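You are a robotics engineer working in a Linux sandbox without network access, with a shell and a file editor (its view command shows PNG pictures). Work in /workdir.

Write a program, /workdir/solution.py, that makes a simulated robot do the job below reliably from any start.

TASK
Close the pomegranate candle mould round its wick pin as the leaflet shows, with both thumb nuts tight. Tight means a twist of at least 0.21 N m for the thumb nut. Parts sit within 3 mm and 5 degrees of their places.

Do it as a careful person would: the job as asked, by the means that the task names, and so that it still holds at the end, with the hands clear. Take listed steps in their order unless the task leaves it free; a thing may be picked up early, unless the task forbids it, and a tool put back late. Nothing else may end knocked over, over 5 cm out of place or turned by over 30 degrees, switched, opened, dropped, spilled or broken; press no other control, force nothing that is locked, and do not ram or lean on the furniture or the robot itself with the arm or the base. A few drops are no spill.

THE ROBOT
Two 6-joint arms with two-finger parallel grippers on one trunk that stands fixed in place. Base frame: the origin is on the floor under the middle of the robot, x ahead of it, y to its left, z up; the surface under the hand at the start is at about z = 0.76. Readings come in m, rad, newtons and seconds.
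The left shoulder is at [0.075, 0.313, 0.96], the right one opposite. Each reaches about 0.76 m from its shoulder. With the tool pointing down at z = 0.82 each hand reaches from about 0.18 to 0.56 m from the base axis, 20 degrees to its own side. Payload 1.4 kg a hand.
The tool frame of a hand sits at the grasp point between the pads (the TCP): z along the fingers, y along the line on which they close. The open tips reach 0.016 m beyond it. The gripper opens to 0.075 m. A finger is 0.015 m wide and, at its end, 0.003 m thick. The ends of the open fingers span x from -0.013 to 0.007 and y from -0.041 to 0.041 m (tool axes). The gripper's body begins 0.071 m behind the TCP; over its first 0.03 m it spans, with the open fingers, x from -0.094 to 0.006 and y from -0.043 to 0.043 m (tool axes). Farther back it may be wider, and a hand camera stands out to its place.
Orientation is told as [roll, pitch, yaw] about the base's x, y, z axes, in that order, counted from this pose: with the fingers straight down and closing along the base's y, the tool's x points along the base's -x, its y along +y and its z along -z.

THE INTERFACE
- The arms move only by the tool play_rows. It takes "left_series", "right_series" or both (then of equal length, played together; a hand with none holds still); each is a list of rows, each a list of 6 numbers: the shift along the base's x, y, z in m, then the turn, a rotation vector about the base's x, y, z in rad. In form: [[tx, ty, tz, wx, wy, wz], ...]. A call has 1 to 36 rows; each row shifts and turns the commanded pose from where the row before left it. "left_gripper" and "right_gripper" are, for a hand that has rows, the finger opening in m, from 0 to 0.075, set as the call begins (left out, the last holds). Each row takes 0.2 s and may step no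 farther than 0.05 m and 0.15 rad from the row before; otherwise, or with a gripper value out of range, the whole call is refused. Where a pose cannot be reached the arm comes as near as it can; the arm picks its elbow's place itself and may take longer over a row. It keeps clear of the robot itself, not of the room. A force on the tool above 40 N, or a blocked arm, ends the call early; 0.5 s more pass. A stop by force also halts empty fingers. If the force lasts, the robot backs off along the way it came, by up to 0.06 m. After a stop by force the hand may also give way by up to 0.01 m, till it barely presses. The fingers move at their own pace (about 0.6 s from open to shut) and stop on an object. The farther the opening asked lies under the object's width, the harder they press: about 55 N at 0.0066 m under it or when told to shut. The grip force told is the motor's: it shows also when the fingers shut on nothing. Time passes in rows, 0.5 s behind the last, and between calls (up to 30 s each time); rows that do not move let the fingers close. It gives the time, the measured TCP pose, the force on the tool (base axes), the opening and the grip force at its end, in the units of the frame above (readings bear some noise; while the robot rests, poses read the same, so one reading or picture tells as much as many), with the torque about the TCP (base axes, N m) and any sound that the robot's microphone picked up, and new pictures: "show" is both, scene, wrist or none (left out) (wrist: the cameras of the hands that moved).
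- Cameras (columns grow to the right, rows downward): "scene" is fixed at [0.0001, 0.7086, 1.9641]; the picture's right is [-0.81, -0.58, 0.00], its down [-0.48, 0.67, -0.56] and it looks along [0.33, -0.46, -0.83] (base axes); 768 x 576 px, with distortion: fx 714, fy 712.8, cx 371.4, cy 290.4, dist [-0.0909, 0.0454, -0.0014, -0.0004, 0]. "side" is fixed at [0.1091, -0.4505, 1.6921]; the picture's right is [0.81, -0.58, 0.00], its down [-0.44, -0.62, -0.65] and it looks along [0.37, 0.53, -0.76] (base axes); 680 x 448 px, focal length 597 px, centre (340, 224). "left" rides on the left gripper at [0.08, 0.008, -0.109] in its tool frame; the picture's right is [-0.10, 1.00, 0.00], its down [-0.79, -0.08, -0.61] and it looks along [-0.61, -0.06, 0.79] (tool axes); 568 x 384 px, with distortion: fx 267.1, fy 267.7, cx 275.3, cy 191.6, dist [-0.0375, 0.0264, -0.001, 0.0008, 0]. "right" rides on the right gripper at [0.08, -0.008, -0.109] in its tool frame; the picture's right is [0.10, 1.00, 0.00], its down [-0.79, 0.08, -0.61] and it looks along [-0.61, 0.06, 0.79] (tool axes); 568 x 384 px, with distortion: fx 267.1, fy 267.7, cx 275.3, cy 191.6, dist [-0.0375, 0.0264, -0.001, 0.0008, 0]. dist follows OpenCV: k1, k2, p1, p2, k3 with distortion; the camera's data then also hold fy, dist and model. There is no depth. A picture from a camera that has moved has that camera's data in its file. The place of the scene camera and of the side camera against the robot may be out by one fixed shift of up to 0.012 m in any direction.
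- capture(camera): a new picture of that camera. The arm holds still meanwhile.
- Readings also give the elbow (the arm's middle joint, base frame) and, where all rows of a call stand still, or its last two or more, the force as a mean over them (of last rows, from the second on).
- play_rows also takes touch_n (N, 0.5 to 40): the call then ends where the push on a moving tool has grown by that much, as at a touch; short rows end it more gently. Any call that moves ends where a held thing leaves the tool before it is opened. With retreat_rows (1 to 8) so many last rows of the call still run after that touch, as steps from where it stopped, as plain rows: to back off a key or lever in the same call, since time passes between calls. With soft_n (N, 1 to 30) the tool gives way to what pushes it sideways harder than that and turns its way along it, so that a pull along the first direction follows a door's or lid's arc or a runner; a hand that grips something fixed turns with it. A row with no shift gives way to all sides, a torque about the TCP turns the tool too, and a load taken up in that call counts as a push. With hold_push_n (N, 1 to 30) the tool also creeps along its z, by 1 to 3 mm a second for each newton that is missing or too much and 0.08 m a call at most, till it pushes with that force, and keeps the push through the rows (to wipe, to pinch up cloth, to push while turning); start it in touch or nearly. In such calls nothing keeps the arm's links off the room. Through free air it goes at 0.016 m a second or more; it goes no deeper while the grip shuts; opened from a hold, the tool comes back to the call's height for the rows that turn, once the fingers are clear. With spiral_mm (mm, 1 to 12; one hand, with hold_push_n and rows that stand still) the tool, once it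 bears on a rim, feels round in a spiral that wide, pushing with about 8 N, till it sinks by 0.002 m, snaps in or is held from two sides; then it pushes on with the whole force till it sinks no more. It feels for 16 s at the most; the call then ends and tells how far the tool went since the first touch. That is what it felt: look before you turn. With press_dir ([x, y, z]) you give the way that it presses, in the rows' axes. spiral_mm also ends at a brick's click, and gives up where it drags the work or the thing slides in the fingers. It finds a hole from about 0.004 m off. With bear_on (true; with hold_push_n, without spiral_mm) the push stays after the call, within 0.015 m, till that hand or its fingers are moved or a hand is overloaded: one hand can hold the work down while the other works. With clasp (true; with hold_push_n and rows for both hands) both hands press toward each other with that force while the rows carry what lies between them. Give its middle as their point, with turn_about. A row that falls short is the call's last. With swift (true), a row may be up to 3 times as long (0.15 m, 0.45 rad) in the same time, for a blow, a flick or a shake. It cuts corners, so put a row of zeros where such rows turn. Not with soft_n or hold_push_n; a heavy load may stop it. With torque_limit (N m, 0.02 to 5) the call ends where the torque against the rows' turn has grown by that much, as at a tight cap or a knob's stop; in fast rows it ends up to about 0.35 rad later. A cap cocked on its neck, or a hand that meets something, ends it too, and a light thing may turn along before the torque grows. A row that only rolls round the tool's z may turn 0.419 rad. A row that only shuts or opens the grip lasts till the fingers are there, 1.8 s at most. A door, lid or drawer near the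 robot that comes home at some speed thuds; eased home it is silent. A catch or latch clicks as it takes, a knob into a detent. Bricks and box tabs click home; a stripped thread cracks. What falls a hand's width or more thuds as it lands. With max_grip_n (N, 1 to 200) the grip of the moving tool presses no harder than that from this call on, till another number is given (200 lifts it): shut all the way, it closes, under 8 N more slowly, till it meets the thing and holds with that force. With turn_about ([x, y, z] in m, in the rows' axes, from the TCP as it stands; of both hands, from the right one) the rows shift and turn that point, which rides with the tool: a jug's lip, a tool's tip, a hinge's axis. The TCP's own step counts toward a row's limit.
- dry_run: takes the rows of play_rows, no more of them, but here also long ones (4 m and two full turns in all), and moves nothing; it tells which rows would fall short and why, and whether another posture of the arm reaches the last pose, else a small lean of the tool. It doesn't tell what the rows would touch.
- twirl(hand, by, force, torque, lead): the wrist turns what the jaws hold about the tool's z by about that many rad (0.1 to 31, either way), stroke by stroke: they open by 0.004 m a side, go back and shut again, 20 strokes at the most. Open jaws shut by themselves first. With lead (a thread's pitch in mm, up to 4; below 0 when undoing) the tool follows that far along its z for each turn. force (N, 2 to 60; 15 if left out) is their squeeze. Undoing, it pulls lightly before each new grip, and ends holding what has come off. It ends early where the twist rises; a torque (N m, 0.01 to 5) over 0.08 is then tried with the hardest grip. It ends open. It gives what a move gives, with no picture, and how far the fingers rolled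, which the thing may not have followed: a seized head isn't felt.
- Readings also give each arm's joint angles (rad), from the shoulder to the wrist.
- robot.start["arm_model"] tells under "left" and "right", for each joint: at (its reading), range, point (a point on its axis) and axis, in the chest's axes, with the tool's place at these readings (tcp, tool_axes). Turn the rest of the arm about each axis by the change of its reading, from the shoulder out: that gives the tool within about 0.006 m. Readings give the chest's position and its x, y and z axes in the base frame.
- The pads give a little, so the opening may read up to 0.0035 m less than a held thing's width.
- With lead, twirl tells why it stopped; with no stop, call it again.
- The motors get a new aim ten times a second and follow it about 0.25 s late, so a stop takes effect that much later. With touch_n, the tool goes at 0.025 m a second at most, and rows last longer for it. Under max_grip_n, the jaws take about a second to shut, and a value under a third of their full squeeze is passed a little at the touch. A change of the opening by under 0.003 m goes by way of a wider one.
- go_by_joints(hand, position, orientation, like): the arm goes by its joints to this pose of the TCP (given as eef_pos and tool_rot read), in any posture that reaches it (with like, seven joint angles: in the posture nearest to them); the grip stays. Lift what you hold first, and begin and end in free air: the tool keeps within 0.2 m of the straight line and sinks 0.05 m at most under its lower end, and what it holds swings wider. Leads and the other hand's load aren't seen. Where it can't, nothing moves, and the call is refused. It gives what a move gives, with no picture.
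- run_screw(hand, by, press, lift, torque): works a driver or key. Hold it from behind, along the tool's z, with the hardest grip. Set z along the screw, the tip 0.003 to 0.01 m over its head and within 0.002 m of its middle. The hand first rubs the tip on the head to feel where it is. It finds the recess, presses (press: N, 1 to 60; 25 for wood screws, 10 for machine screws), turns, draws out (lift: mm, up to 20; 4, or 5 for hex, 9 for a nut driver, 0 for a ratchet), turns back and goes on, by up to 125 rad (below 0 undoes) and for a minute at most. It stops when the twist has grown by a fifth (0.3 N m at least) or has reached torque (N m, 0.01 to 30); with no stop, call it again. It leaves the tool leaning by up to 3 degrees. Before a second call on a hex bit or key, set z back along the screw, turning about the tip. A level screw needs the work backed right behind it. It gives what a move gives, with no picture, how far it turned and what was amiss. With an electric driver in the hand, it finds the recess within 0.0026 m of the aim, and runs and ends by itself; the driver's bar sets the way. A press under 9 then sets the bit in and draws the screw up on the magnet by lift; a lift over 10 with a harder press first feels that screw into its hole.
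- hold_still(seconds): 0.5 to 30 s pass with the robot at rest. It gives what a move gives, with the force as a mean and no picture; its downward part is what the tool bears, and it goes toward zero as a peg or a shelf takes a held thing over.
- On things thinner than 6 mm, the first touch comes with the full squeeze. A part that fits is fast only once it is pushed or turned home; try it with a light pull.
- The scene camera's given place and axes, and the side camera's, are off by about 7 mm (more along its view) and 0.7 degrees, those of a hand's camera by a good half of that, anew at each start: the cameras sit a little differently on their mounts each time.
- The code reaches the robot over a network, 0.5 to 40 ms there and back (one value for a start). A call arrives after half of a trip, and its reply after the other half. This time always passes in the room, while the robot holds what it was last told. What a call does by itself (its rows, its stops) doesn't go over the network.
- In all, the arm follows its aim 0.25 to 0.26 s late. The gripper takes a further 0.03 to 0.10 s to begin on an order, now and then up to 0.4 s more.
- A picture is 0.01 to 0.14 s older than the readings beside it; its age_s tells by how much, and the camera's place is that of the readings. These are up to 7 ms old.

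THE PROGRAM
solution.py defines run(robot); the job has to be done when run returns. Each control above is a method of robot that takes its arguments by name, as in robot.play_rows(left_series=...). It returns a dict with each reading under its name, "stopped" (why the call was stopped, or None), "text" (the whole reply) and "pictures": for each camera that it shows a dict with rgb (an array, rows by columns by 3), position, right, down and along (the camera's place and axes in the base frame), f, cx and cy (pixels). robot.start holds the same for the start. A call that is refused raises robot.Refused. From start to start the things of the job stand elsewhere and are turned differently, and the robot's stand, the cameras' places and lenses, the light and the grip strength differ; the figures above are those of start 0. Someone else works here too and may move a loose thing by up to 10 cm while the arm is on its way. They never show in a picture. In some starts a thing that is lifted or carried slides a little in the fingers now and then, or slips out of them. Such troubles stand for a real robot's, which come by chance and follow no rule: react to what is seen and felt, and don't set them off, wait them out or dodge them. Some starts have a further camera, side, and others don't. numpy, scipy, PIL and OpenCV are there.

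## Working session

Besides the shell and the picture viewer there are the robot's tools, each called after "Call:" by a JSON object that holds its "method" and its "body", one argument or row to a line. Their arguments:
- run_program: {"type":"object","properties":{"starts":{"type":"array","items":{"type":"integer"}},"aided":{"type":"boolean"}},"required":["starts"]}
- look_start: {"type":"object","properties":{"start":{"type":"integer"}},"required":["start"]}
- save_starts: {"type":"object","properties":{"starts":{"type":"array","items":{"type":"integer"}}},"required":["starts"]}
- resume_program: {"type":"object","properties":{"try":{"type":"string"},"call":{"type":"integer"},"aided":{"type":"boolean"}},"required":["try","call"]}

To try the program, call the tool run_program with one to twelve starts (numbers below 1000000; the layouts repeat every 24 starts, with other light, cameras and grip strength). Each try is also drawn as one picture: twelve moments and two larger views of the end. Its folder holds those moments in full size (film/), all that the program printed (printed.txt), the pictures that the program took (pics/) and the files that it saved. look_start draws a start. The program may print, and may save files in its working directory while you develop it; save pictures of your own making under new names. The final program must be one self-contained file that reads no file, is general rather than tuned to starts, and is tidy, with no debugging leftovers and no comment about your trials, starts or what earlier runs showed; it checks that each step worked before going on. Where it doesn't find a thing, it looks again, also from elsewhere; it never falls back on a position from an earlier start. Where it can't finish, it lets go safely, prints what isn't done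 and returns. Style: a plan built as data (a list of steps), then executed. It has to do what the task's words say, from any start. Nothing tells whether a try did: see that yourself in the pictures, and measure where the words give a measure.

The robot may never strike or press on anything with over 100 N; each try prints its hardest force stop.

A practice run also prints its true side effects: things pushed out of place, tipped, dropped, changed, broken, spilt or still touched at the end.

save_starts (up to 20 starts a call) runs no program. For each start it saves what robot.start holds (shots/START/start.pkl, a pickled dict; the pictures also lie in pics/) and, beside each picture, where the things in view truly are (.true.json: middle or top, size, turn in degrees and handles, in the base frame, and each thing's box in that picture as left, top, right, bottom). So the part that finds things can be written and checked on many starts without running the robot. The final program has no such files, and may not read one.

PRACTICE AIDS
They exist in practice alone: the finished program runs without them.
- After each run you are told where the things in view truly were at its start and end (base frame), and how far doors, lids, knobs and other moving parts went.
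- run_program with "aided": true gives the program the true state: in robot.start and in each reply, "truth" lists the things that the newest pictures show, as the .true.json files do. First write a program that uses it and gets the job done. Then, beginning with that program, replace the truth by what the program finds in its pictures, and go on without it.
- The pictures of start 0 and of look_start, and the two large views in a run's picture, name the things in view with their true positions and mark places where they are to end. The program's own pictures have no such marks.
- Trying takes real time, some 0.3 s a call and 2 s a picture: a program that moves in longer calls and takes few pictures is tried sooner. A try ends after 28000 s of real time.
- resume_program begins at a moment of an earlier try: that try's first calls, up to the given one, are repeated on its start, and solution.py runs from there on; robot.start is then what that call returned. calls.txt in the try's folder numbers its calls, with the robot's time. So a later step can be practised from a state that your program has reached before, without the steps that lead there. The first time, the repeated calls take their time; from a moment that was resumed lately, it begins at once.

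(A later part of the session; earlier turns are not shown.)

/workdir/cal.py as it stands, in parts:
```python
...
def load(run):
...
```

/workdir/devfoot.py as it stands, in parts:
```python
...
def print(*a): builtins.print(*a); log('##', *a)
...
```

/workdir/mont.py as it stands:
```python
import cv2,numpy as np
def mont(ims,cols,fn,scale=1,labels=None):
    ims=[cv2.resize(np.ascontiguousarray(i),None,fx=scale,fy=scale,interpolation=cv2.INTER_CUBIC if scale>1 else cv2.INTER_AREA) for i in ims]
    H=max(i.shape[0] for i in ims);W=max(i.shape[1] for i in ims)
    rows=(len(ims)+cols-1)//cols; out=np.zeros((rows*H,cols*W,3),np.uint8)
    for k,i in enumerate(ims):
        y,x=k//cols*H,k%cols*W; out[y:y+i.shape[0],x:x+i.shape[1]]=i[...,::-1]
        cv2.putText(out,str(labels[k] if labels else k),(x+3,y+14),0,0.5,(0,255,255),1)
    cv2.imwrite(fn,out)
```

```bash
cd /workdir; cat src/70_handling.py src/80_job.py devfoot.py
```

```text
# ---------------------------------------------------------------- handling the parts

REST_SPOTS = [(0.26, -0.06), (0.28, -0.2)]  # bare table between the robot and the work
LIFT = ((0, 0), (0.06, 0))  # moves that must be possible from a place: a rise and a turn each
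WAYS_IN = [(0, 17, 0), (0, 9, 1), (0.12, 17, 1), (-0.12, 17, 1), (0.24, 17, 2), (-0.24, 17, 2)]  # slant, spare opening, cost
REGRASP = 3.0
SEEK = np.array([(0, 0), (2, 0), (-2, 0), (0, 2), (0, -2), (3.5, 0), (-3.5, 0), (2, 2), (-2, 2), (2, -2), (-2, -2)]) * MM


class Handler(Scene):
    """Chooses grasps, picks things up and sets them down."""

    def crowding(self, thing, hands, opening, floor):
        """What it costs that the hand comes near other things; infinite where it would touch them or the table."""
        points, sizes = hand_body(opening)
        heights = hands[:, 2, :3] @ points.T + hands[:, 2, 3:] - sizes
        above = (heights > np.where(sizes > 0, TABLE + 5 * MM, floor[:, None] + 0.3 * MM)).all(1)
        gaps = np.ones(len(hands))
        for other in self.things:
            if other is not thing and other.pose is not None:
                local = inv(other.pose) @ hands
                near = norm(local[:, :3, 3], axis=1) < 0.27
                body = points @ local[near, :3, :3].swapaxes(1, 2) + local[near, None, :3, 3]
                for low, high in other.shape.boxes:
                    gaps[near] = np.minimum(gaps[near], (norm(body - np.clip(body, low, high), axis=2) - sizes).min(1))
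        return np.where(above & (gaps > 1 * MM), 3 * np.exp(-gaps / (3 * MM)), np.inf)

    def costs(self, arm, thing, places, grasps, moves, spare=12 * MM):
        """For each place and grasp: how awkward it is to hold the thing there and make the moves."""
        hands = places[:, None] @ grasps
        floor = np.broadcast_to((places[:, 2, :3] @ thing.shape.hull.T + places[:, 2, 3:]).min(1)[:, None], hands.shape[:2])
        cost = 2 * (1 + hands[..., 2, 2])
        for rise, spin in moves:
            ok = np.isfinite(cost)
            if ok.any():
                moved = ((shift(z=rise) @ places @ turn(z=spin))[:, None] @ grasps)[ok]
                cost[ok] += arm.strain(moved) / len(moves)
        ok = np.isfinite(cost)
        cost[ok] += self.crowding(thing, hands[ok], thing.shape.width + spare, floor[ok])
        return cost

    def least_costs(self, thing, place, moves):
        """For each arm and grasp: the cost with the thing at the place, or turned so that it comes to the same."""
        return np.array([self.costs(arm, thing, place @ thing.shape.twins, thing.shape.grasps, moves).min(0) for arm in self.arms])

    def rests(self, thing):
        """Poses on the table in which the thing can be put aside."""
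        others = [other.pose[:2, 3] for other in self.things if other is not thing and other.pose is not None]
        spot = max(REST_SPOTS, key=lambda spot: min([0.15] + [norm(spot - other) for other in others]))
        return shift(*spot, TABLE) @ thing.shape.rests(30)

    def detours(self, thing, direct):
        """What it costs to go on from each rest, and what each arm and grasp cost when rests may be used."""
        table = np.array([self.least_costs(thing, rest, LIFT) for rest in self.rests(thing)])
        to_go = direct
        for _ in range(2):
            onward = (table + to_go).min((1, 2)) + REGRASP
            to_go = np.minimum(direct, (table + onward[:, None, None]).min(0))
        return onward, to_go

    def choose_grasp(self, thing, direct):
        """The arm, the grasp, the slant and the opening that begin the easiest way to the goal."""
        shape = thing.shape
        picks = np.array([[self.costs(arm, thing, thing.pose @ shape.twins, shape.grasps @ turn(x=slant), LIFT, spare * MM) + cost
                           for arm in self.arms] for slant, spare, cost in WAYS_IN]) + 20 * norm(shape.grasps[:, :2, 3], axis=1)
        total = picks + direct[:, None]
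        if total.min() > picks.min() + REGRASP + 1:
            total = picks + self.detours(thing, direct)[1][:, None]
        if np.isinf(total.min()):
            raise Setback(f"no grasp brings the {thing.name} to its place")
        way, arm, twin, grasp = np.unravel_index(total.argmin(), total.shape)
        slant, spare, _ = WAYS_IN[way]
        return self.arms[arm], shape.twins[twin] @ shape.grasps[grasp], slant, shape.width + spare * MM

    def pick(self, thing, arm, grasp, slant, opening):
        """Closes in on the thing, looking as it goes, grips it and lifts it."""
        def hand(height):
            return shift(z=height) @ thing.pose @ grasp @ turn(x=slant)
        watched = [thing.base, thing] if thing.base else [thing]
        self.make_room_for(arm)
        self.belief.loosen(watched[0], spread(2, 1))
        arm.travel(hand(0.06), opening=opening)
        misses = 0
        for height in (0.035, 0.018, 0.007):
            misses = 0 if self.observe(arm, *watched) else misses + 1
            if misses > (height < 0.01):
                watched[0].lose(thing.pose[:3, 3])
                raise Setback(f"the {watched[0].name} isn't where it was")
            if not arm.line(hand(height), trim=True, pace=0.008):
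                raise Setback(f"the hand met something over the {thing.name}")
        arm.line(hand(0), trim=True, pace=0.004)
        arm.grip(0)
        if not arm.holds(thing.shape):
            watched[0].lose(thing.pose[:3, 3])
            raise Setback(f"the fingers missed the {thing.name}")
        x, _, z = (inv(arm.fingers()) @ hand(0))[:3, 3]
        arm.load, arm.load_match, start = thing, SURE_MATCH, hand(0)
        arm.in_hand = arm.as_grasped = shift(x, 0, z) @ inv(grasp)
        thing.base, thing.place = None, arm.fingers() @ arm.in_hand
        arm.line(shift(z=0.025) @ start, pace=0.005)
        arm.line(shift(z=0.06) @ start, pace=0.012)
        self.look(arm)

    @staticmethod
    def height_over(arm, place):
        return (arm.fingers() @ arm.in_hand)[2, 3] - place[2, 3]

    def release(self, arm, doubt, base=None, place=None):
        """Opens the fingers and draws them up and away; the load is now where they left it, or at that place on the base."""
        thing, arm.load = arm.load, None
        self.belief.put(thing, arm.fingers() @ arm.in_hand if base is None else place, doubt, base)
        arm.grip(thing.shape.width + 12 * MM)
        arm.rise(pace=0.012)

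    def put_aside(self, arm, onward=0.0):
        """Sets the load down on the table, in the rest that is easiest now and from there on."""
        thing, grasp = arm.load, inv(arm.in_hand)
        places = self.rests(thing)[:, None] @ thing.shape.twins
        costs = self.costs(arm, thing, places.reshape(-1, 4, 4), grasp[None], LIFT).reshape(places.shape[:2])
        place = places[np.unravel_index((costs + np.minimum(onward, 100).reshape(-1, 1)).argmin(), costs.shape)]
        arm.travel(shift(z=0.03) @ place @ grasp)
        arm.line(shift(z=0.012) @ place @ grasp)
        arm.line(shift(z=-0.004) @ place @ grasp, trim=True, pace=0.003)
        self.release(arm, spread(4, 4))

    def fetch(self, thing, seat, moves):
        """Ends with the thing in a hand that can bring it to the seat on the plate; gives that arm and the seat as it suits it."""
        for _ in range(3):
            self.find_again(thing)
            goal = self.plate.pose @ seat
            direct = self.least_costs(thing, goal, moves)
            arm, *grasp = self.choose_grasp(thing, direct)
            self.pick(thing, arm, *grasp)
            costs = self.costs(arm, thing, goal @ thing.shape.twins, inv(arm.in_hand)[None], moves)[:, 0]
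            if np.isfinite(costs.min()):
                return arm, seat @ thing.shape.twins[costs.argmin()]
            self.put_aside(arm, self.detours(thing, direct)[0])
        raise Setback(f"no grasp brings the {thing.name} to its place")

    def find_again(self, thing):
        if self.plate.pose is None:
            self.find_plate(self.arm_for(self.plate.last_at))
        if thing is self.pin and thing.place is None:
            self.find_pin()
        self.find(thing.base or thing)

    def find_pin(self):
        self.find(self.holder)
        self.belief.put(self.pin, shift(z=4 * MM), spread(0.3, 1.5), self.holder)

    def holding_at(self, arm, seat, height, aside=(0, 0)):
        """The hand's pose that has its load so high over the seat."""
        return shift(*aside, height) @ self.plate.pose @ seat @ inv(arm.in_hand)

    def hover(self, arm, seat, entry):
        """Brings the load over the seat, with a look at the mould past it on the way."""
        over = arm.raised(self.holding_at(arm, seat, 0))
        for beside in sorted((over @ shift(y=side) for side in (0.06, -0.06)), key=arm.strain):
            arm.travel(arm.fingers(np.clip(arm.solve(beside)[0], *arm.limits)))
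            if self.observe(arm, *self.mould()):
                break
        else:
            self.plate.lose(self.plate.pose[:3, 3])
            raise Setback("the mould isn't where it was")
        arm.travel(self.holding_at(arm, seat, entry + 0.035))
        arm.line(self.holding_at(arm, seat, entry + 0.018), trim=True, pace=0.006)

    def touch_down(self, arm, seat, entry, aside, depth):
        """A last look, then down on the seat's entry, and on so much deeper if nothing is in the way."""
        self.observe(arm, *self.mould())
        aside = rot((0, 0, heading(arm.fingers()[:3, 1]) - np.pi / 2))[:2, :2] @ aside
        for height in (0.009, 0.003):
            arm.line(self.holding_at(arm, seat, entry + height, aside), trim=True, pace=0.003)
        arm.line(self.holding_at(arm, seat, entry - depth, aside), pace=0.002)
        return aside

    def insert(self, arm, seat, entry):
        """Finds the way into the seat, which begins so high over it, and lowers the load all the way."""
        self.hover(arm, seat, entry)
        for offset in SEEK:
            self.touch_down(arm, seat, entry, offset, 0.009)
            if self.height_over(arm, self.plate.pose @ seat) < entry - 0.004:
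                for depth in (0.002, 0.005, 0.009):
                    arm.line(self.holding_at(arm, seat, -depth), pace=0.006)
                    if self.height_over(arm, self.plate.pose @ seat) < 0.0015:
                        return
            arm.line(self.holding_at(arm, seat, entry + 0.022), pace=0.008)
        raise Setback(f"the {arm.load.name} doesn't go into its place")

    def let_go(self):
        """Leaves both hands empty and above the parts."""
        for arm in self.arms:
            if arm.load:
                self.put_aside(arm)
            elif arm.fingers()[2, 3] < CLEAR:
                arm.grip(arm.opening + 12 * MM)
                arm.rise(pace=0.012)


# ---------------------------------------------------------------- the job

Step = namedtuple("Step", "what do check")
TRIES = 5
LOWER_SEAT, UPPER_SEAT = shift(z=PLATE_TOP * MM), shift(z=(PLATE_TOP + LOWER_TOP) * MM)
NUT_SEATS = [shift(x * MM, 0, (PLATE_TOP + LOWER_TOP + UPPER_TOP) * MM) for x in (STUD_X, -STUD_X)]
PIN_DEPTH = 10 * MM
LEAD = 1.25 * MM
FIRST_TURN = 1.2
SNUG, TIGHT = 0.2, 0.45  # N m; the task asks for 0.21


def entry_over(seat):
    """How high over its seat a part meets the studs."""
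    return STUD_TOP * MM - seat[2, 3]


class Job(Handler):
    """The leaflet's steps and their checks."""

    def find_parts(self):
        self.find(self.lower, self.holder, self.upper, *self.nuts)
        self.find_pin()

    def seat_half(self, half, seat):
        entry = entry_over(seat)
        arm, seat = self.fetch(half, seat, ((0, 0), (entry + 0.03, 0)))
        self.insert(arm, seat, entry)
        self.release(arm, spread(1.5, 1.5), self.plate, seat)

    def pin_seat(self):
        return self.lower.place @ shift(z=CAVITY_FLOOR * MM - PIN_DEPTH)

    def set_pin(self):
        arm, seat = self.fetch(self.pin, self.pin_seat(), ((0, 0), (PIN_DEPTH + 0.04, 0)))
        self.insert(arm, seat, PIN_DEPTH)
        self.release(arm, spread((0.5, 0.5, 3), 4), self.plate, seat)

    def start_nut(self, nut, seat):
        """Sets the nut on its stud and turns it, pressing lightly, till a light pull shows that the thread has caught."""
        entry = entry_over(seat)
        arm, seat = self.fetch(nut, seat, ((entry, 0), (entry + 0.03, 0), (entry, -FIRST_TURN / 2), (entry, -FIRST_TURN)))
        self.hover(arm, seat, entry)
        turned = [seat @ turn(z=-angle) for angle in np.linspace(0, FIRST_TURN, 9)]
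        for offset in SEEK:
            aside = self.touch_down(arm, seat, entry, offset, 0.005)
            arm.line(*(self.holding_at(arm, step, entry - 0.005, aside) for step in turned), torque_limit=SNUG)
            if self.resists_pull(arm):
                self.release(arm, spread(1, 2), self.plate, shift(z=entry) @ seat)
                return
            arm.line(*(self.holding_at(arm, step, entry + 0.003, aside) for step in turned[::-1]))
            arm.line(self.holding_at(arm, seat, entry + 0.02), pace=0.005)
        raise Setback("the thumb nut doesn't catch its thread")

    @staticmethod
    def resists_pull(arm):
        """Eases off the push, then pulls a little: a nut that has caught its thread holds the hand back."""
        pressed, readings = arm.fingers(arm.aim), []
        for rise in (0.008, 0.012):
            arm.line(shift(z=rise) @ pressed, pace=0.002)
            readings.append((arm.felt("wrist_force"), arm.fingers()[2, 3]))
        force, rise = np.diff(readings, axis=0)[0]
        arm.line(shift(z=0.005) @ pressed, pace=0.003)
        return force < -2 and rise < 0.003

    def choose_stroke(self, nut, seat):
        """The arm that can turn the nut farthest in one go, and its poses over the seat during that stroke."""
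        tables = np.array([self.costs(arm, nut, self.plate.pose @ seat @ NUT.twins, NUT.grasps, ((0, 0), (0.04, 0))) for arm in self.arms])
        for length in (15, 13, 11, 9, 7, 5):
            total = sum(np.roll(tables, back, 1) for back in range(length))
            if np.isfinite(total.min()):
                arm, first, grasp = np.unravel_index(total.argmin(), total.shape)
                return self.arms[arm], seat @ NUT.twins[first - np.arange(length)] @ NUT.grasps[grasp]
        raise Setback("neither hand can turn the thumb nut")

    def tighten(self, nut, seat):
        """Runs the nut down stroke by stroke, and tells whether it then took the full twist."""
        def hands(height):
            return shift(z=height) @ self.plate.pose @ stroke
        self.find_again(nut)
        arm, stroke = self.choose_stroke(nut, seat)
        angle = norm(step_between(stroke[0], stroke[1])[3:]) * (len(stroke) - 1)
        height, opening = max(nut.place[2, 3] - seat[2, 3], 0), NUT.width + 10 * MM
        self.make_room_for(arm)
        arm.travel(hands(0.04)[0], opening=opening)
        for over in (0.022, 0.01):
            if not self.observe(arm, *self.mould(), nut):
                self.plate.lose(self.plate.pose[:3, 3])
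                raise Setback("the mould isn't where it was")
            arm.line(hands(height + over)[0], trim=over < 0.02)
        snug = tight = False
        for _ in range(int(8 * 2 * np.pi / angle)):
            arm.line(hands(height)[0], trim=True)
            if snug:
                tight = self.twist(arm, hands(height))
                snug = False
            else:
                self.grip_nut(arm)
                snug = not arm.line(*hands(height)[1:], torque_limit=SNUG, swing=0.14)
            height = max(height - LEAD * angle / (2 * np.pi), 0)
            arm.grip(opening)
            if tight:
                break
            here = np.argmin([norm(gap_between(arm.fingers(), hand)[3:]) for hand in hands(height)])
            arm.line(*hands(height)[here::-1], swing=0.14)
        arm.rise(pace=0.012)
        self.belief.put(nut, seat, spread((1, 1, 4), 2), self.plate)
        return tight

    @staticmethod
    def grip_nut(arm):
        arm.grip(0)
        if not arm.holds(NUT):
            raise Setback("the fingers missed the thumb nut")

    def twist(self, arm, hands):
        """Turns in short steps till the torque, beyond what the empty hand shows, is enough."""
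        arm.line(hands[1])
        free = arm.felt("torque")
        self.grip_nut(arm)
        for a, b in zip(hands[1:], hands[2:]):
            for share in (1 / 3, 2 / 3, 1):
                arm.line(nudged(a, share * step_between(a, b)))
                if arm.felt("torque") - free > TIGHT:
                    return True
        return False

    def sits(self, thing, seat, millimetres, degrees):
        """Whether two views show the thing at its seat on the plate."""
        point = (self.plate.pose @ seat)[:3, 3] + (0, 0, 0.02)
        if thing.base is not self.plate:
            return False
        arm, views = self.arm_for(point), 0
        for swing in (0.5, -0.5, 0, 1, -1):
            self.aim_camera(arm, point, 0.17, swing)
            view = self.look(arm)
            seen = [self.track(arm, view, other) for other in self.mould() if other is not thing]
            views += any(seen) and self.track(arm, view, thing)
            if views == 2:
                return norm(thing.place[:3, 3] - seat[:3, 3]) < millimetres * MM and tilt(thing.place) < degrees * DEG
        thing.lose(point)
        return False

    def plan(self):
        first, second = zip(self.nuts, NUT_SEATS)
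        return [
            Step("get the left arm's bearings", lambda: self.calibrate(self.left), None),
            Step("get the right arm's bearings", lambda: self.calibrate(self.right), None),
            Step("find the parts", self.find_parts, lambda: True),
            Step("put the lower half over the studs", lambda: self.seat_half(self.lower, LOWER_SEAT), lambda: self.sits(self.lower, LOWER_SEAT, 2.5, 3)),
            Step("stand the wick pin in the lower half", self.set_pin, lambda: self.sits(self.pin, self.pin_seat(), 3, 8)),
            Step("close the mould with the upper half", lambda: self.seat_half(self.upper, UPPER_SEAT), lambda: self.sits(self.upper, UPPER_SEAT, 2.5, 3)),
            Step("start the first thumb nut", lambda: self.start_nut(*first), lambda: True),
            Step("start the second thumb nut", lambda: self.start_nut(*second), lambda: True),
            Step("tighten the first thumb nut", lambda: self.tighten(*first), None),
            Step("tighten the second thumb nut", lambda: self.tighten(*second), None),
        ]


def carry_out(job, step):
    for _ in range(TRIES):
        try:
            job.let_go()
            result = step.do()
            if step.check() if step.check else result:
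                return True
            print(f"To {step.what}: the check failed.")
        except Setback as why:
            print(f"To {step.what}: {why}.")
    return False


def run(robot):
    job = Job(robot)
    plan = job.plan()
    while plan and carry_out(job, plan[0]):
        plan.pop(0)
    job.let_go()
    job.park()
    print("Not done: " + "; ".join(step.what for step in plan) + "." if plan else "The mould is closed and both thumb nuts are tight.")


# ---- dev instrumentation
import pickle, time, traceback, sys, builtins
np.set_printoptions(precision=1, suppress=True, linewidth=200)
U6 = spread(1, 1)
LOG = open('log.txt', 'w'); N = [0, 0]; T0 = time.time(); ROB = [None]; ITEMS = []; TT = [0, 0]
def log(*a): builtins.print(f'[{N[0]}]', *a, file=LOG, flush=True)
def print(*a): builtins.print(*a); log('##', *a)
class Counted:
    def __init__(s, r): s.r = r; s.start = r.start; s.Refused = r.Refused; s.last = r.start
    def __reduce__(s): return (int, ())
    def __getattr__(s, k):
        f = getattr(s.r, k)
        def g(**a):
            N[0] += 1; t = time.time(); r = f(**a); s.last = r; TT[1 if r.get('pictures') else 0] += time.time() - t; N[1] += bool(r.get('pictures'))
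            if r.get('stopped'): log('   STOP', r['stopped'][:140])
            for l in r.get('text', '').split('\n'):
                if any(w in l.lower() for w in ('sound', 'heard', 'short', 'thud', 'crack', 'click')): log('   TEXT', l[:200])
            return r
        return g
def overlay(v, items, s=2):
    im = cv2.resize(v.rgb, None, fx=s, fy=s, interpolation=cv2.INTER_CUBIC)
    for sh, T in items:
        P, u, n = v.lay(sh, T)
        for q in u[v.shown(sh, T, P)]: cv2.circle(im, tuple(((q + .5) * s).astype(int)), 1, (0, 255, 0), -1)
    return im[::-1, ::-1]
LASTV = [None]
def flush_view():
    if LASTV[0]:
        v, n = LASTV[0]; cv2.imwrite(f'o{n:03d}.jpg', overlay(v, ITEMS)[..., ::-1], [1, 80])
    ITEMS.clear()
def wrap(cls, name, before=None, after=None):
    f = getattr(cls, name); static = isinstance(next(c.__dict__[name] for c in cls.__mro__ if name in c.__dict__), staticmethod)
    def g(*a, **k):
        x = before(*a, **k) if before else None
        r = f(*a, **k)
        if after: after(r, x, *a, **k)
        return r
    setattr(cls, name, staticmethod(g) if static else g)
TN = {'clamp plate': 'mould clamp plate', 'pin holder': 'wick pin'}
def terr(thing):
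    tr = [t for t in ROB[0].last.get('truth', []) if t['name'] == TN.get(thing.name, thing.name)]
    if not tr or thing.pose is None: return ''
    c = apply(thing.pose, (0, 0, {PLATE: .0425, HOLDER: .0465}.get(thing.shape, thing.shape.hull[:, 2].max() / 2)))
    t = min(tr, key=lambda t: norm(c - t['centre']))
    return f"err{(c - t['centre']) / MM} tilt {tilt(thing.pose) / DEG:.1f}/{t.get('tilt')}"
def a_look(v, x, arm):
    flush_view(); LASTV[0] = (v, N[0]); log(' look', arm.side[0], arm.fingers()[:3, 3] / MM)
    if SAVE: pickle.dump(dict(p=arm.reply['pictures'][arm.side], cam=v.camera, hidden=v.hidden, truth=arm.reply.get('truth')), open(f'v{N[0]:03d}.pkl', 'wb'))
SAVE = True
wrap(Arm, 'look', after=a_look)
wrap(Arm, 'find_fingers', after=lambda r, x, arm: log('  fingers', r))
CORR = [None]
def b_corr(b, arm, thing, fit):
    ITEMS.append((JOB[0].screened(thing), fit.pose)); CORR[0] = 1
    return step_between(b.expect(arm, thing)[0], fit.pose) / U6, b.surprise(arm, thing, fit)
wrap(Belief, 'correct', b_corr, lambda r, x, b, arm, thing, fit: log('   ', thing.name[:9], 'm%.2f s%.2f' % (fit.match, fit.seen), x[0], 'sur%.1f' % x[1], terr(thing)))
def a_track(r, x, s, arm, view, thing):
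    if not r and thing.pose is not None:
        sh = s.screened(thing); T = s.belief.expect(arm, thing)[0]; f = view.fit(sh, T, stiffness(3, 3), 6)
        log('    MISS', thing.name[:9], 'm%.2f s%.2f' % (f.match, f.seen), 'sur%.1f' % s.belief.surprise(arm, thing, f) if f.match else '')
wrap(Scene, 'track', after=a_track)
def a_load(r, x, s, arm, view):
    ITEMS.append((arm.load.shape, inv(arm.lens) @ arm.in_hand))
    log('    held m%.2f' % view.fit(arm.load.shape, inv(arm.lens) @ arm.in_hand, stiffness(.3, .3), 2).match, gap_between(arm.as_grasped, arm.in_hand) / U6, 'w%.1f' % (arm.opening / MM), terr(arm.load))
wrap(Scene, 'measure_load', after=a_load)
wrap(Scene, 'recognise', after=lambda r, x, v, p, c: log('    rec', c, p[:2] / MM, r[0].name, 'm%.2f' % r[1].match, 'tilt%.0f' % (tilt(v.camera @ r[1].pose) / DEG)))
wrap(Scene, 'spot_plate', after=lambda r, x, *a: log('    spot_plate', r))
def state(arm):
    r = arm.reply; h = arm.side
    return f"lag{gap_between(arm.fingers(arm.aim), arm.fingers()) / U6} F{np.array(r[h + '_wrist_force'])} Tz{r[h + '_torque'][2]:.2f} w{arm.opening / MM:.1f}"
wrap(Arm, 'line', after=lambda r, x, arm, *t, **k: log('  line', 'z%.1f' % (arm.fingers()[2, 3] / MM), 'T' if k.get('trim') else '', state(arm)))
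wrap(Arm, 'felt', after=lambda r, x, arm, w: log('  felt', w, '%.3f' % r, 'z%.1f' % (arm.fingers()[2, 3] / MM)))
wrap(Handler, 'choose_grasp', lambda *a: time.time(), lambda r, x, s, th, d: log(' grasp', th.name, r[0].side, 'lean%.0f' % (180 - tilt(r[1]) / DEG), r[1][:3, 3] / MM, r[2:], '%.1fs' % (time.time() - x)))
wrap(Handler, 'put_aside', lambda s, arm, *a: print('   put aside', arm.load.name))
wrap(Handler, 'touch_down', after=lambda r, x, s, arm, seat, entry, aside, d: log(' touch', aside / MM, (inv(s.plate.pose @ seat) @ arm.fingers() @ arm.in_hand)[:3, 3] / MM, 'entry %.0f' % (entry / MM)))
wrap(Job, 'choose_stroke', after=lambda r, x, s, n, seat: log(' stroke', r[0].side, len(r[1]), 'lean%.0f' % (180 - tilt(r[1][0]) / DEG)))
wrap(Job, 'sits', after=lambda r, x, s, th, seat, *a: log(' sits', th.name, r, step_between(seat, th.place) / U6 if th.place is not None else None))
JOB = [None]
wrap(Scene, '__init__', after=lambda r, x, s, robot: JOB.__setitem__(0, s))
_carry = carry_out
def carry_out(job, step):
    log('== STEP', step.what, '%.0fs' % (time.time() - T0))
    pickle.dump((job.arms, job.things, job.belief), open(f's{N[0]:03d}.pkl', 'wb')) if False else None
    return _carry(job, step)
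_run = run
def run(robot):
    ROB[0] = Counted(robot)
    try: _run(ROB[0])
    except Exception: print(traceback.format_exc()[-1500:])
    flush_view(); print('calls', N[0], 'pics', N[1], 'real %.0fs (moves %.0f, pics %.0f)' % (time.time() - T0, *TT))
```

```bash
cd /workdir; cat ed.py dev.py mo.py data.py; ls runs; ls runs/017*; ls shots/4
```

```text
def sub(p,*pairs):
    p='/workdir/'+p; s=open(p).read()
    for a,b in zip(pairs[::2],pairs[1::2]):
        assert s.count(a)==1,(s.count(a),a); s=s.replace(a,b)
    open(p,'w').write(s)
def cut(p,start,end,new):
    p='/workdir/'+p; s=open(p).read(); assert s.count(start)==1,(s.count(start),start)
    i=s.index(start); j=s.index(end,i+len(start)) if end else len(s); open(p,'w').write(s[:i]+new+s[j:])
from lib import *
from data import views
from mont import mont
import pickle,time
np.set_printoptions(precision=2,suppress=True,linewidth=200)
def readT(r,h): return pose(Rotation.from_euler('xyz',r[h+'_tool_rot']).as_matrix()@np.diag([-1.,1,-1]),r[h+'_eef_pos'])
def overlay(v,items,s=2,crop=None,hidden=True):
    im=cv2.resize(v.rgb,None,fx=s,fy=s,interpolation=cv2.INTER_CUBIC); U=[]
    if hidden:
        c,_=cv2.findContours(cv2.resize(np.uint8(v.hidden),None,fx=s,fy=s,interpolation=0),cv2.RETR_LIST,cv2.CHAIN_APPROX_SIMPLE); cv2.drawContours(im,c,-1,(0,90,255),1)
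    for sh,T in items:
        P,u,n=v.lay(sh,T); U.append(u)
        for q in u[v.free(u)]: cv2.circle(im,tuple(((q+.5)*s).astype(int)),1,(0,255,0),-1)
        for q in v.project(apply(T,np.reshape(sh.drops,(-1,3)))): cv2.circle(im,tuple(((q+.5)*s).astype(int)),2,(0,255,255),-1)
    if crop:
        c=(np.vstack(U).min(0)+np.vstack(U).max(0))/2*s; im=cv2.getRectSubPix(im,(crop,crop) if np.isscalar(crop) else crop,tuple(np.clip(c,0,v.size*s).round()))
    return im[::-1,::-1]
import sys,glob,cv2
from mont import mont
run=glob.glob('runs/'+sys.argv[1]+'*')[0]; fs=sorted(glob.glob(run+'/o*.jpg'))
sel=[f for f in fs if len(sys.argv)<5 or any(k in f.split('/')[-1] for k in sys.argv[4:])]
mont([cv2.imread(f)[...,::-1] for f in sel],int(sys.argv[2]),'v/a.png',float(sys.argv[3]),[f.split('/')[-1][:-4] for f in sel])
import pickle,numpy as np
def views(run):
    d=pickle.load(open('runs/'+run+'/log.pkl','rb')); V=[]
    for l in d['log']:
        if l['r'].get('pictures'):
            p=l['r']['pictures'][l['h']]; p['h']=l['h']; p['tag']=l['tag']; p['r']=l['r']; V.append(p)
    return d['start'],V
002_start1
004_start3
005_start3
006_start11
006_start13
006_start16
006_start5
007_start3
008_start3
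009_start3
010_start3
011_start19
012_start1
013_start19
014_start19
015_start19
015_start30
015_start52
016_start3
017_start3
017_start4
runs/017_start3:
calls.txt
film
film.png
log.txt
o002.jpg
o004.jpg
o005.jpg
o007.jpg
o009.jpg
o011.jpg
o013.jpg
o016.jpg
o018.jpg
o019.jpg
o021.jpg
o023.jpg
o025.jpg
o027.jpg
o030.jpg
o032.jpg
o034.jpg
o037.jpg
o039.jpg
o041.jpg
o043.jpg
o046.jpg
o048.jpg
o050.jpg
o056.jpg
o058.jpg
o061.jpg
o070.jpg
o072.jpg
o075.jpg
o077.jpg
o079.jpg
o085.jpg
o087.jpg
o090.jpg
o098.jpg
o100.jpg
o103.jpg
o105.jpg
o107.jpg
o113.jpg
o115.jpg
o118.jpg
o127.jpg
o129.jpg
o131.jpg
o133.jpg
o135.jpg
o141.jpg
o145.jpg
o147.jpg
o149.jpg
pics
printed.txt
solution.py
v002.pkl
v004.pkl
v005.pkl
v007.pkl
v009.pkl
v011.pkl
v013.pkl
v016.pkl
v018.pkl
v019.pkl
v021.pkl
v023.pkl
v025.pkl
v027.pkl
v030.pkl
v032.pkl
v034.pkl
v037.pkl
v039.pkl
v041.pkl
v043.pkl
v046.pkl
v048.pkl
v050.pkl
v056.pkl
v058.pkl
v061.pkl
v070.pkl
v072.pkl
v075.pkl
v077.pkl
v079.pkl
v085.pkl
v087.pkl
v090.pkl
v098.pkl
v100.pkl
v103.pkl
v105.pkl
v107.pkl
v113.pkl
v115.pkl
v118.pkl
v127.pkl
v129.pkl
v131.pkl
v133.pkl
v135.pkl
v141.pkl
v145.pkl
v147.pkl
v149.pkl

runs/017_start4:
calls.txt
film
film.png
log.txt
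o002.jpg
o004.jpg
o005.jpg
o007.jpg
o009.jpg
o011.jpg
o013.jpg
o016.jpg
o018.jpg
o019.jpg
o021.jpg
o023.jpg
o025.jpg
o027.jpg
o030.jpg
o032.jpg
o034.jpg
o037.jpg
o039.jpg
o041.jpg
o043.jpg
pics
printed.txt
solution.py
v002.pkl
v004.pkl
v005.pkl
v007.pkl
v009.pkl
v011.pkl
v013.pkl
v016.pkl
v018.pkl
v019.pkl
v021.pkl
v023.pkl
v025.pkl
v027.pkl
v030.pkl
v032.pkl
v034.pkl
v037.pkl
v039.pkl
v041.pkl
v043.pkl
pics
start.pkl
```

```bash
cd /workdir; cat tab.py; python3 -c "
import pickle,json
s=pickle.load(open('shots/4/start.pkl','rb')); print(s.keys())
import glob
for f in glob.glob('shots/4/pics/*scene*true.json'):
    d=json.load(open(f))
    for t in (d if isinstance(d,list) else d.get('things',d)): print(t)
"; cat runs/017_start4/log.txt | tail -40
```

```text
import json,pickle,glob,numpy as np
for s in range(24):
    d=pickle.load(open(f'shots/{s}/start.pkl','rb'))
    th={}
    for f in glob.glob(f'shots/{s}/pics/*.true.json'):
        for t in json.load(open(f))['things']:
            th[(t['name'],tuple(t['centre']))]=t
    print('---',s,{c:(np.round(p['position'],2).tolist(),p['rgb'].shape[:2],round(p['f'])) for c,p in d['pictures'].items()})
    for k,t in sorted(th.items()):
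        if any(w in k[0] for w in('mould','nut','wick','leaf')): print('   ',k[0],t['centre'],t.get('size'),t.get('yaw'),t.get('tilt'),t.get('foot_top_z'))
dict_keys(['stopped', 'text', 'time', 'left_eef_pos', 'left_tool_rot', 'left_wrist_force', 'left_torque', 'left_grip_width', 'left_finger_force', 'left_joint angles', 'left_elbow', 'right_eef_pos', 'right_tool_rot', 'right_wrist_force', 'right_torque', 'right_grip_width', 'right_finger_force', 'right_joint angles', 'right_elbow', 'chest position', 'chest axes', 'pictures', 'arm_model'])
{'name': 'mould clamp plate', 'centre': [0.451, 0.046, 0.803], 'size': [0.16, 0.1, 0.085], 'yaw': -101.0, 'tilt': 0, 'foot_top_z': [0.76, 0.845], 'box': [317, 365, 438, 473]}
{'name': 'lower mould half', 'centre': [0.633, 0.243, 0.786], 'size': [0.122, 0.058, 0.034], 'yaw': -86.0, 'tilt': 0, 'foot_top_z': [0.769, 0.803], 'box': [150, 408, 238, 504]}
{'name': 'wick pin', 'centre': [0.569, 0.276, 0.815], 'size': [0.003, 0.003, 0.085], 'yaw': -91.0, 'tilt': 1, 'foot_top_z': [0.773, 0.858], 'box': [206, 467, 218, 494]}
{'name': 'upper mould half', 'centre': [0.641, -0.263, 0.784], 'size': [0.122, 0.058, 0.03], 'yaw': -8.0, 'tilt': 0, 'foot_top_z': [0.769, 0.799], 'box': [339, 217, 410, 272]}
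{'name': 'thumb nut', 'centre': [0.536, -0.359, 0.769], 'size': [0.028, 0.027, 0.018], 'yaw': 51.0, 'tilt': 0, 'foot_top_z': [0.76, 0.778], 'box': [441, 231, 457, 247]}
{'name': 'thumb nut', 'centre': [0.517, -0.13, 0.778], 'size': [0.028, 0.027, 0.018], 'yaw': -111.0, 'tilt': 0, 'foot_top_z': [0.769, 0.787], 'box': [389, 310, 407, 327]}
{'name': 'sponge', 'centre': [0.225, -0.63, 0.776], 'corners': [[0.261, -0.67, 0.763], [0.248, -0.581, 0.763], [0.189, -0.59, 0.777], [0.201, -0.679, 0.789]], 'top_z': 0.792, 'box': [632, 189, 675, 236]}
{'name': 'craft stick', 'centre': [0.47, 0.485, 0.761], 'size': [0.113, 0.01, 0.002], 'yaw': -92.0, 'tilt': 0, 'foot_top_z': [0.76, 0.762]}
{'name': 'craft stick', 'centre': [0.483, 0.474, 0.761], 'size': [0.113, 0.01, 0.002], 'yaw': -92.0, 'tilt': 0, 'foot_top_z': [0.76, 0.762]}
{'name': 'craft stick', 'centre': [0.497, 0.491, 0.761], 'size': [0.113, 0.01, 0.002], 'yaw': -90.0, 'tilt': 0, 'foot_top_z': [0.76, 0.762]}
{'name': 'craft stick', 'centre': [0.512, 0.469, 0.761], 'size': [0.113, 0.01, 0.002], 'yaw': -88.0, 'tilt': 0, 'foot_top_z': [0.76, 0.762]}
{'name': 'craft stick', 'centre': [0.537, 0.497, 0.761], 'size': [0.113, 0.01, 0.002], 'yaw': -81.0, 'tilt': 0, 'foot_top_z': [0.76, 0.762]}
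{'name': 'candle snuffer', 'centre': [0.257, -0.77, 0.775], 'size': [0.215, 0.029, 0.032], 'yaw': 174.0, 'tilt': 0, 'foot_top_z': [0.759, 0.792], 'box': [606, 152, 705, 196]}
{'name': 'trivet', 'centre': [0.45, -0.71, 0.769], 'size': [0.15, 0.15, 0.018], 'yaw': -85.0, 'tilt': 0, 'foot_top_z': [0.76, 0.778], 'box': [523, 135, 595, 183]}
{'name': 'lower mould board', 'centre': [0.508, 0.276, 0.775], 'size': [0.2, 0.26, 0.031], 'yaw': -91.0, 'tilt': 0, 'foot_top_z': [0.76, 0.791], 'box': [130, 430, 377, 594]}
{'name': 'craft stick', 'centre': [0.582, 0.465, 0.761], 'size': [0.113, 0.01, 0.002], 'yaw': -66.0, 'tilt': 0, 'foot_top_z': [0.76, 0.762], 'box': [121, 571, 134, 591]}
[21]     clamp pla m0.76 s0.90 [-0.6  0.7  0.6  0.9  0.4 -0.1] sur1.8 err[ 14.5 -16.4  -1. ] tilt 0.0/0
[23]  look r [442.9  34.  890.7]
[23]     clamp pla m0.79 s1.00 [ 0.1 -0.6 -0.3  0.1  0.   0.4] sur1.3 err[ 14.5 -16.9  -0.9] tilt 0.0/0
[25]  look r [419.1  15.7 890.5]
[25]     clamp pla m0.77 s0.98 [ 0.7 -2.1  2.4 -0.1 -0.1  0.1] sur2.5 err[ 13.1 -17.7  -0.9] tilt 0.0/0
[27]  look r [460.9  21.7 894. ]
[27]     clamp pla m0.69 s0.86 [ 0.6  0.1 -0.9 -0.2 -0.2 -0.2] sur1.9 err[ 13.4 -17.8  -0.9] tilt 0.0/0
[27] == STEP find the parts 75s
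[30]  look l [471.2 273.4 921.2]
[30]     rec pink [660.9 227.9] lower mould half m0.82 tilt1
[30]     rec yellow [550.1 477. ] thumb nut m0.46 tilt58
[30]     rec yellow [590.5 448.1] pin holder m0.27 tilt4
[30]     rec yellow [590.  263.8] pin holder m0.85 tilt2
[32]  look l [584.2 265.5 890.2]
[32]     rec yellow [591.4 262.8] pin holder m0.84 tilt1
[32]     pin holde m0.84 s1.00 [-0.2  0.2 -0.1  0.  -1.2  0. ] sur0.4 err[ 22.7 -13.2  -2.6] tilt 1.1/1
[34]  look l [625.3 234.1 892. ]
[34]     rec pink [649.4 230.9] lower mould half m0.81 tilt0
[34]     lower mou m0.81 s0.97 [ 0.1  0.  -0.  -0.2 -0.4  0. ] sur0.1 err[ 17.9 -13.3  -5.5] tilt 0.4/0
[37]  look r [ 503.4 -272.   923.4]
[37]     rec pink [ 650.9 -285.9] upper mould half m0.82 tilt0
[37]     rec yellow [ 541.8 -381.1] thumb nut m0.75 tilt2
[37]     rec yellow [ 530.2 -149.1] thumb nut m0.78 tilt3
[39]  look r [ 621.4 -284.7  893.4]
[39]     rec pink [ 635.9 -286.1] upper mould half m0.82 tilt1
[39]     upper mou m0.82 s0.97 [-0.1 -0.  -0.1 -0.7  0.2 -0. ] sur0.2 err[  7.3 -27.7   0.2] tilt 0.7/0
[41]  look r [ 531.1 -146.6  891.1]
[41]     rec yellow [ 530.  -150.6] thumb nut m0.76 tilt4
[41]     thumb nut m0.76 s1.00 [-0.  -0.  -0.  -2.6 -2.3 -0.1] sur0.8 err[ 11.1 -22.7   1.1] tilt 1.7/0
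[43]  look r [ 543.4 -380.6  890.9]
[43]     rec yellow [ 540.6 -381.5] thumb nut m0.76 tilt5
[43]     thumb nut m0.76 s1.00 [-0.  -0.  -0.  -3.9 -2.4 -0.1] sur1.0 err[  6.2 -23.3   3.1] tilt 2.0/0
[43] == STEP put the lower half over the studs 116s
[43] ## To put the lower half over the studs: no grasp brings the lower mould half to its place.
[43] ## To put the lower half over the studs: no grasp brings the lower mould half to its place.
[43] ## To put the lower half over the studs: no grasp brings the lower mould half to its place.
[43] ## To put the lower half over the studs: no grasp brings the lower mould half to its place.
[43] ## To put the lower half over the studs: no grasp brings the lower mould half to its place.
[44] ## Not done: put the lower half over the studs; stand the wick pin in the lower half; close the mould with the upper half; start the first thumb nut; start the second thumb nut; tighten the first thumb nut; tighten the second thumb nut.
[44] ## calls 44 pics 21 real 122s (moves 76, pics 32)
```

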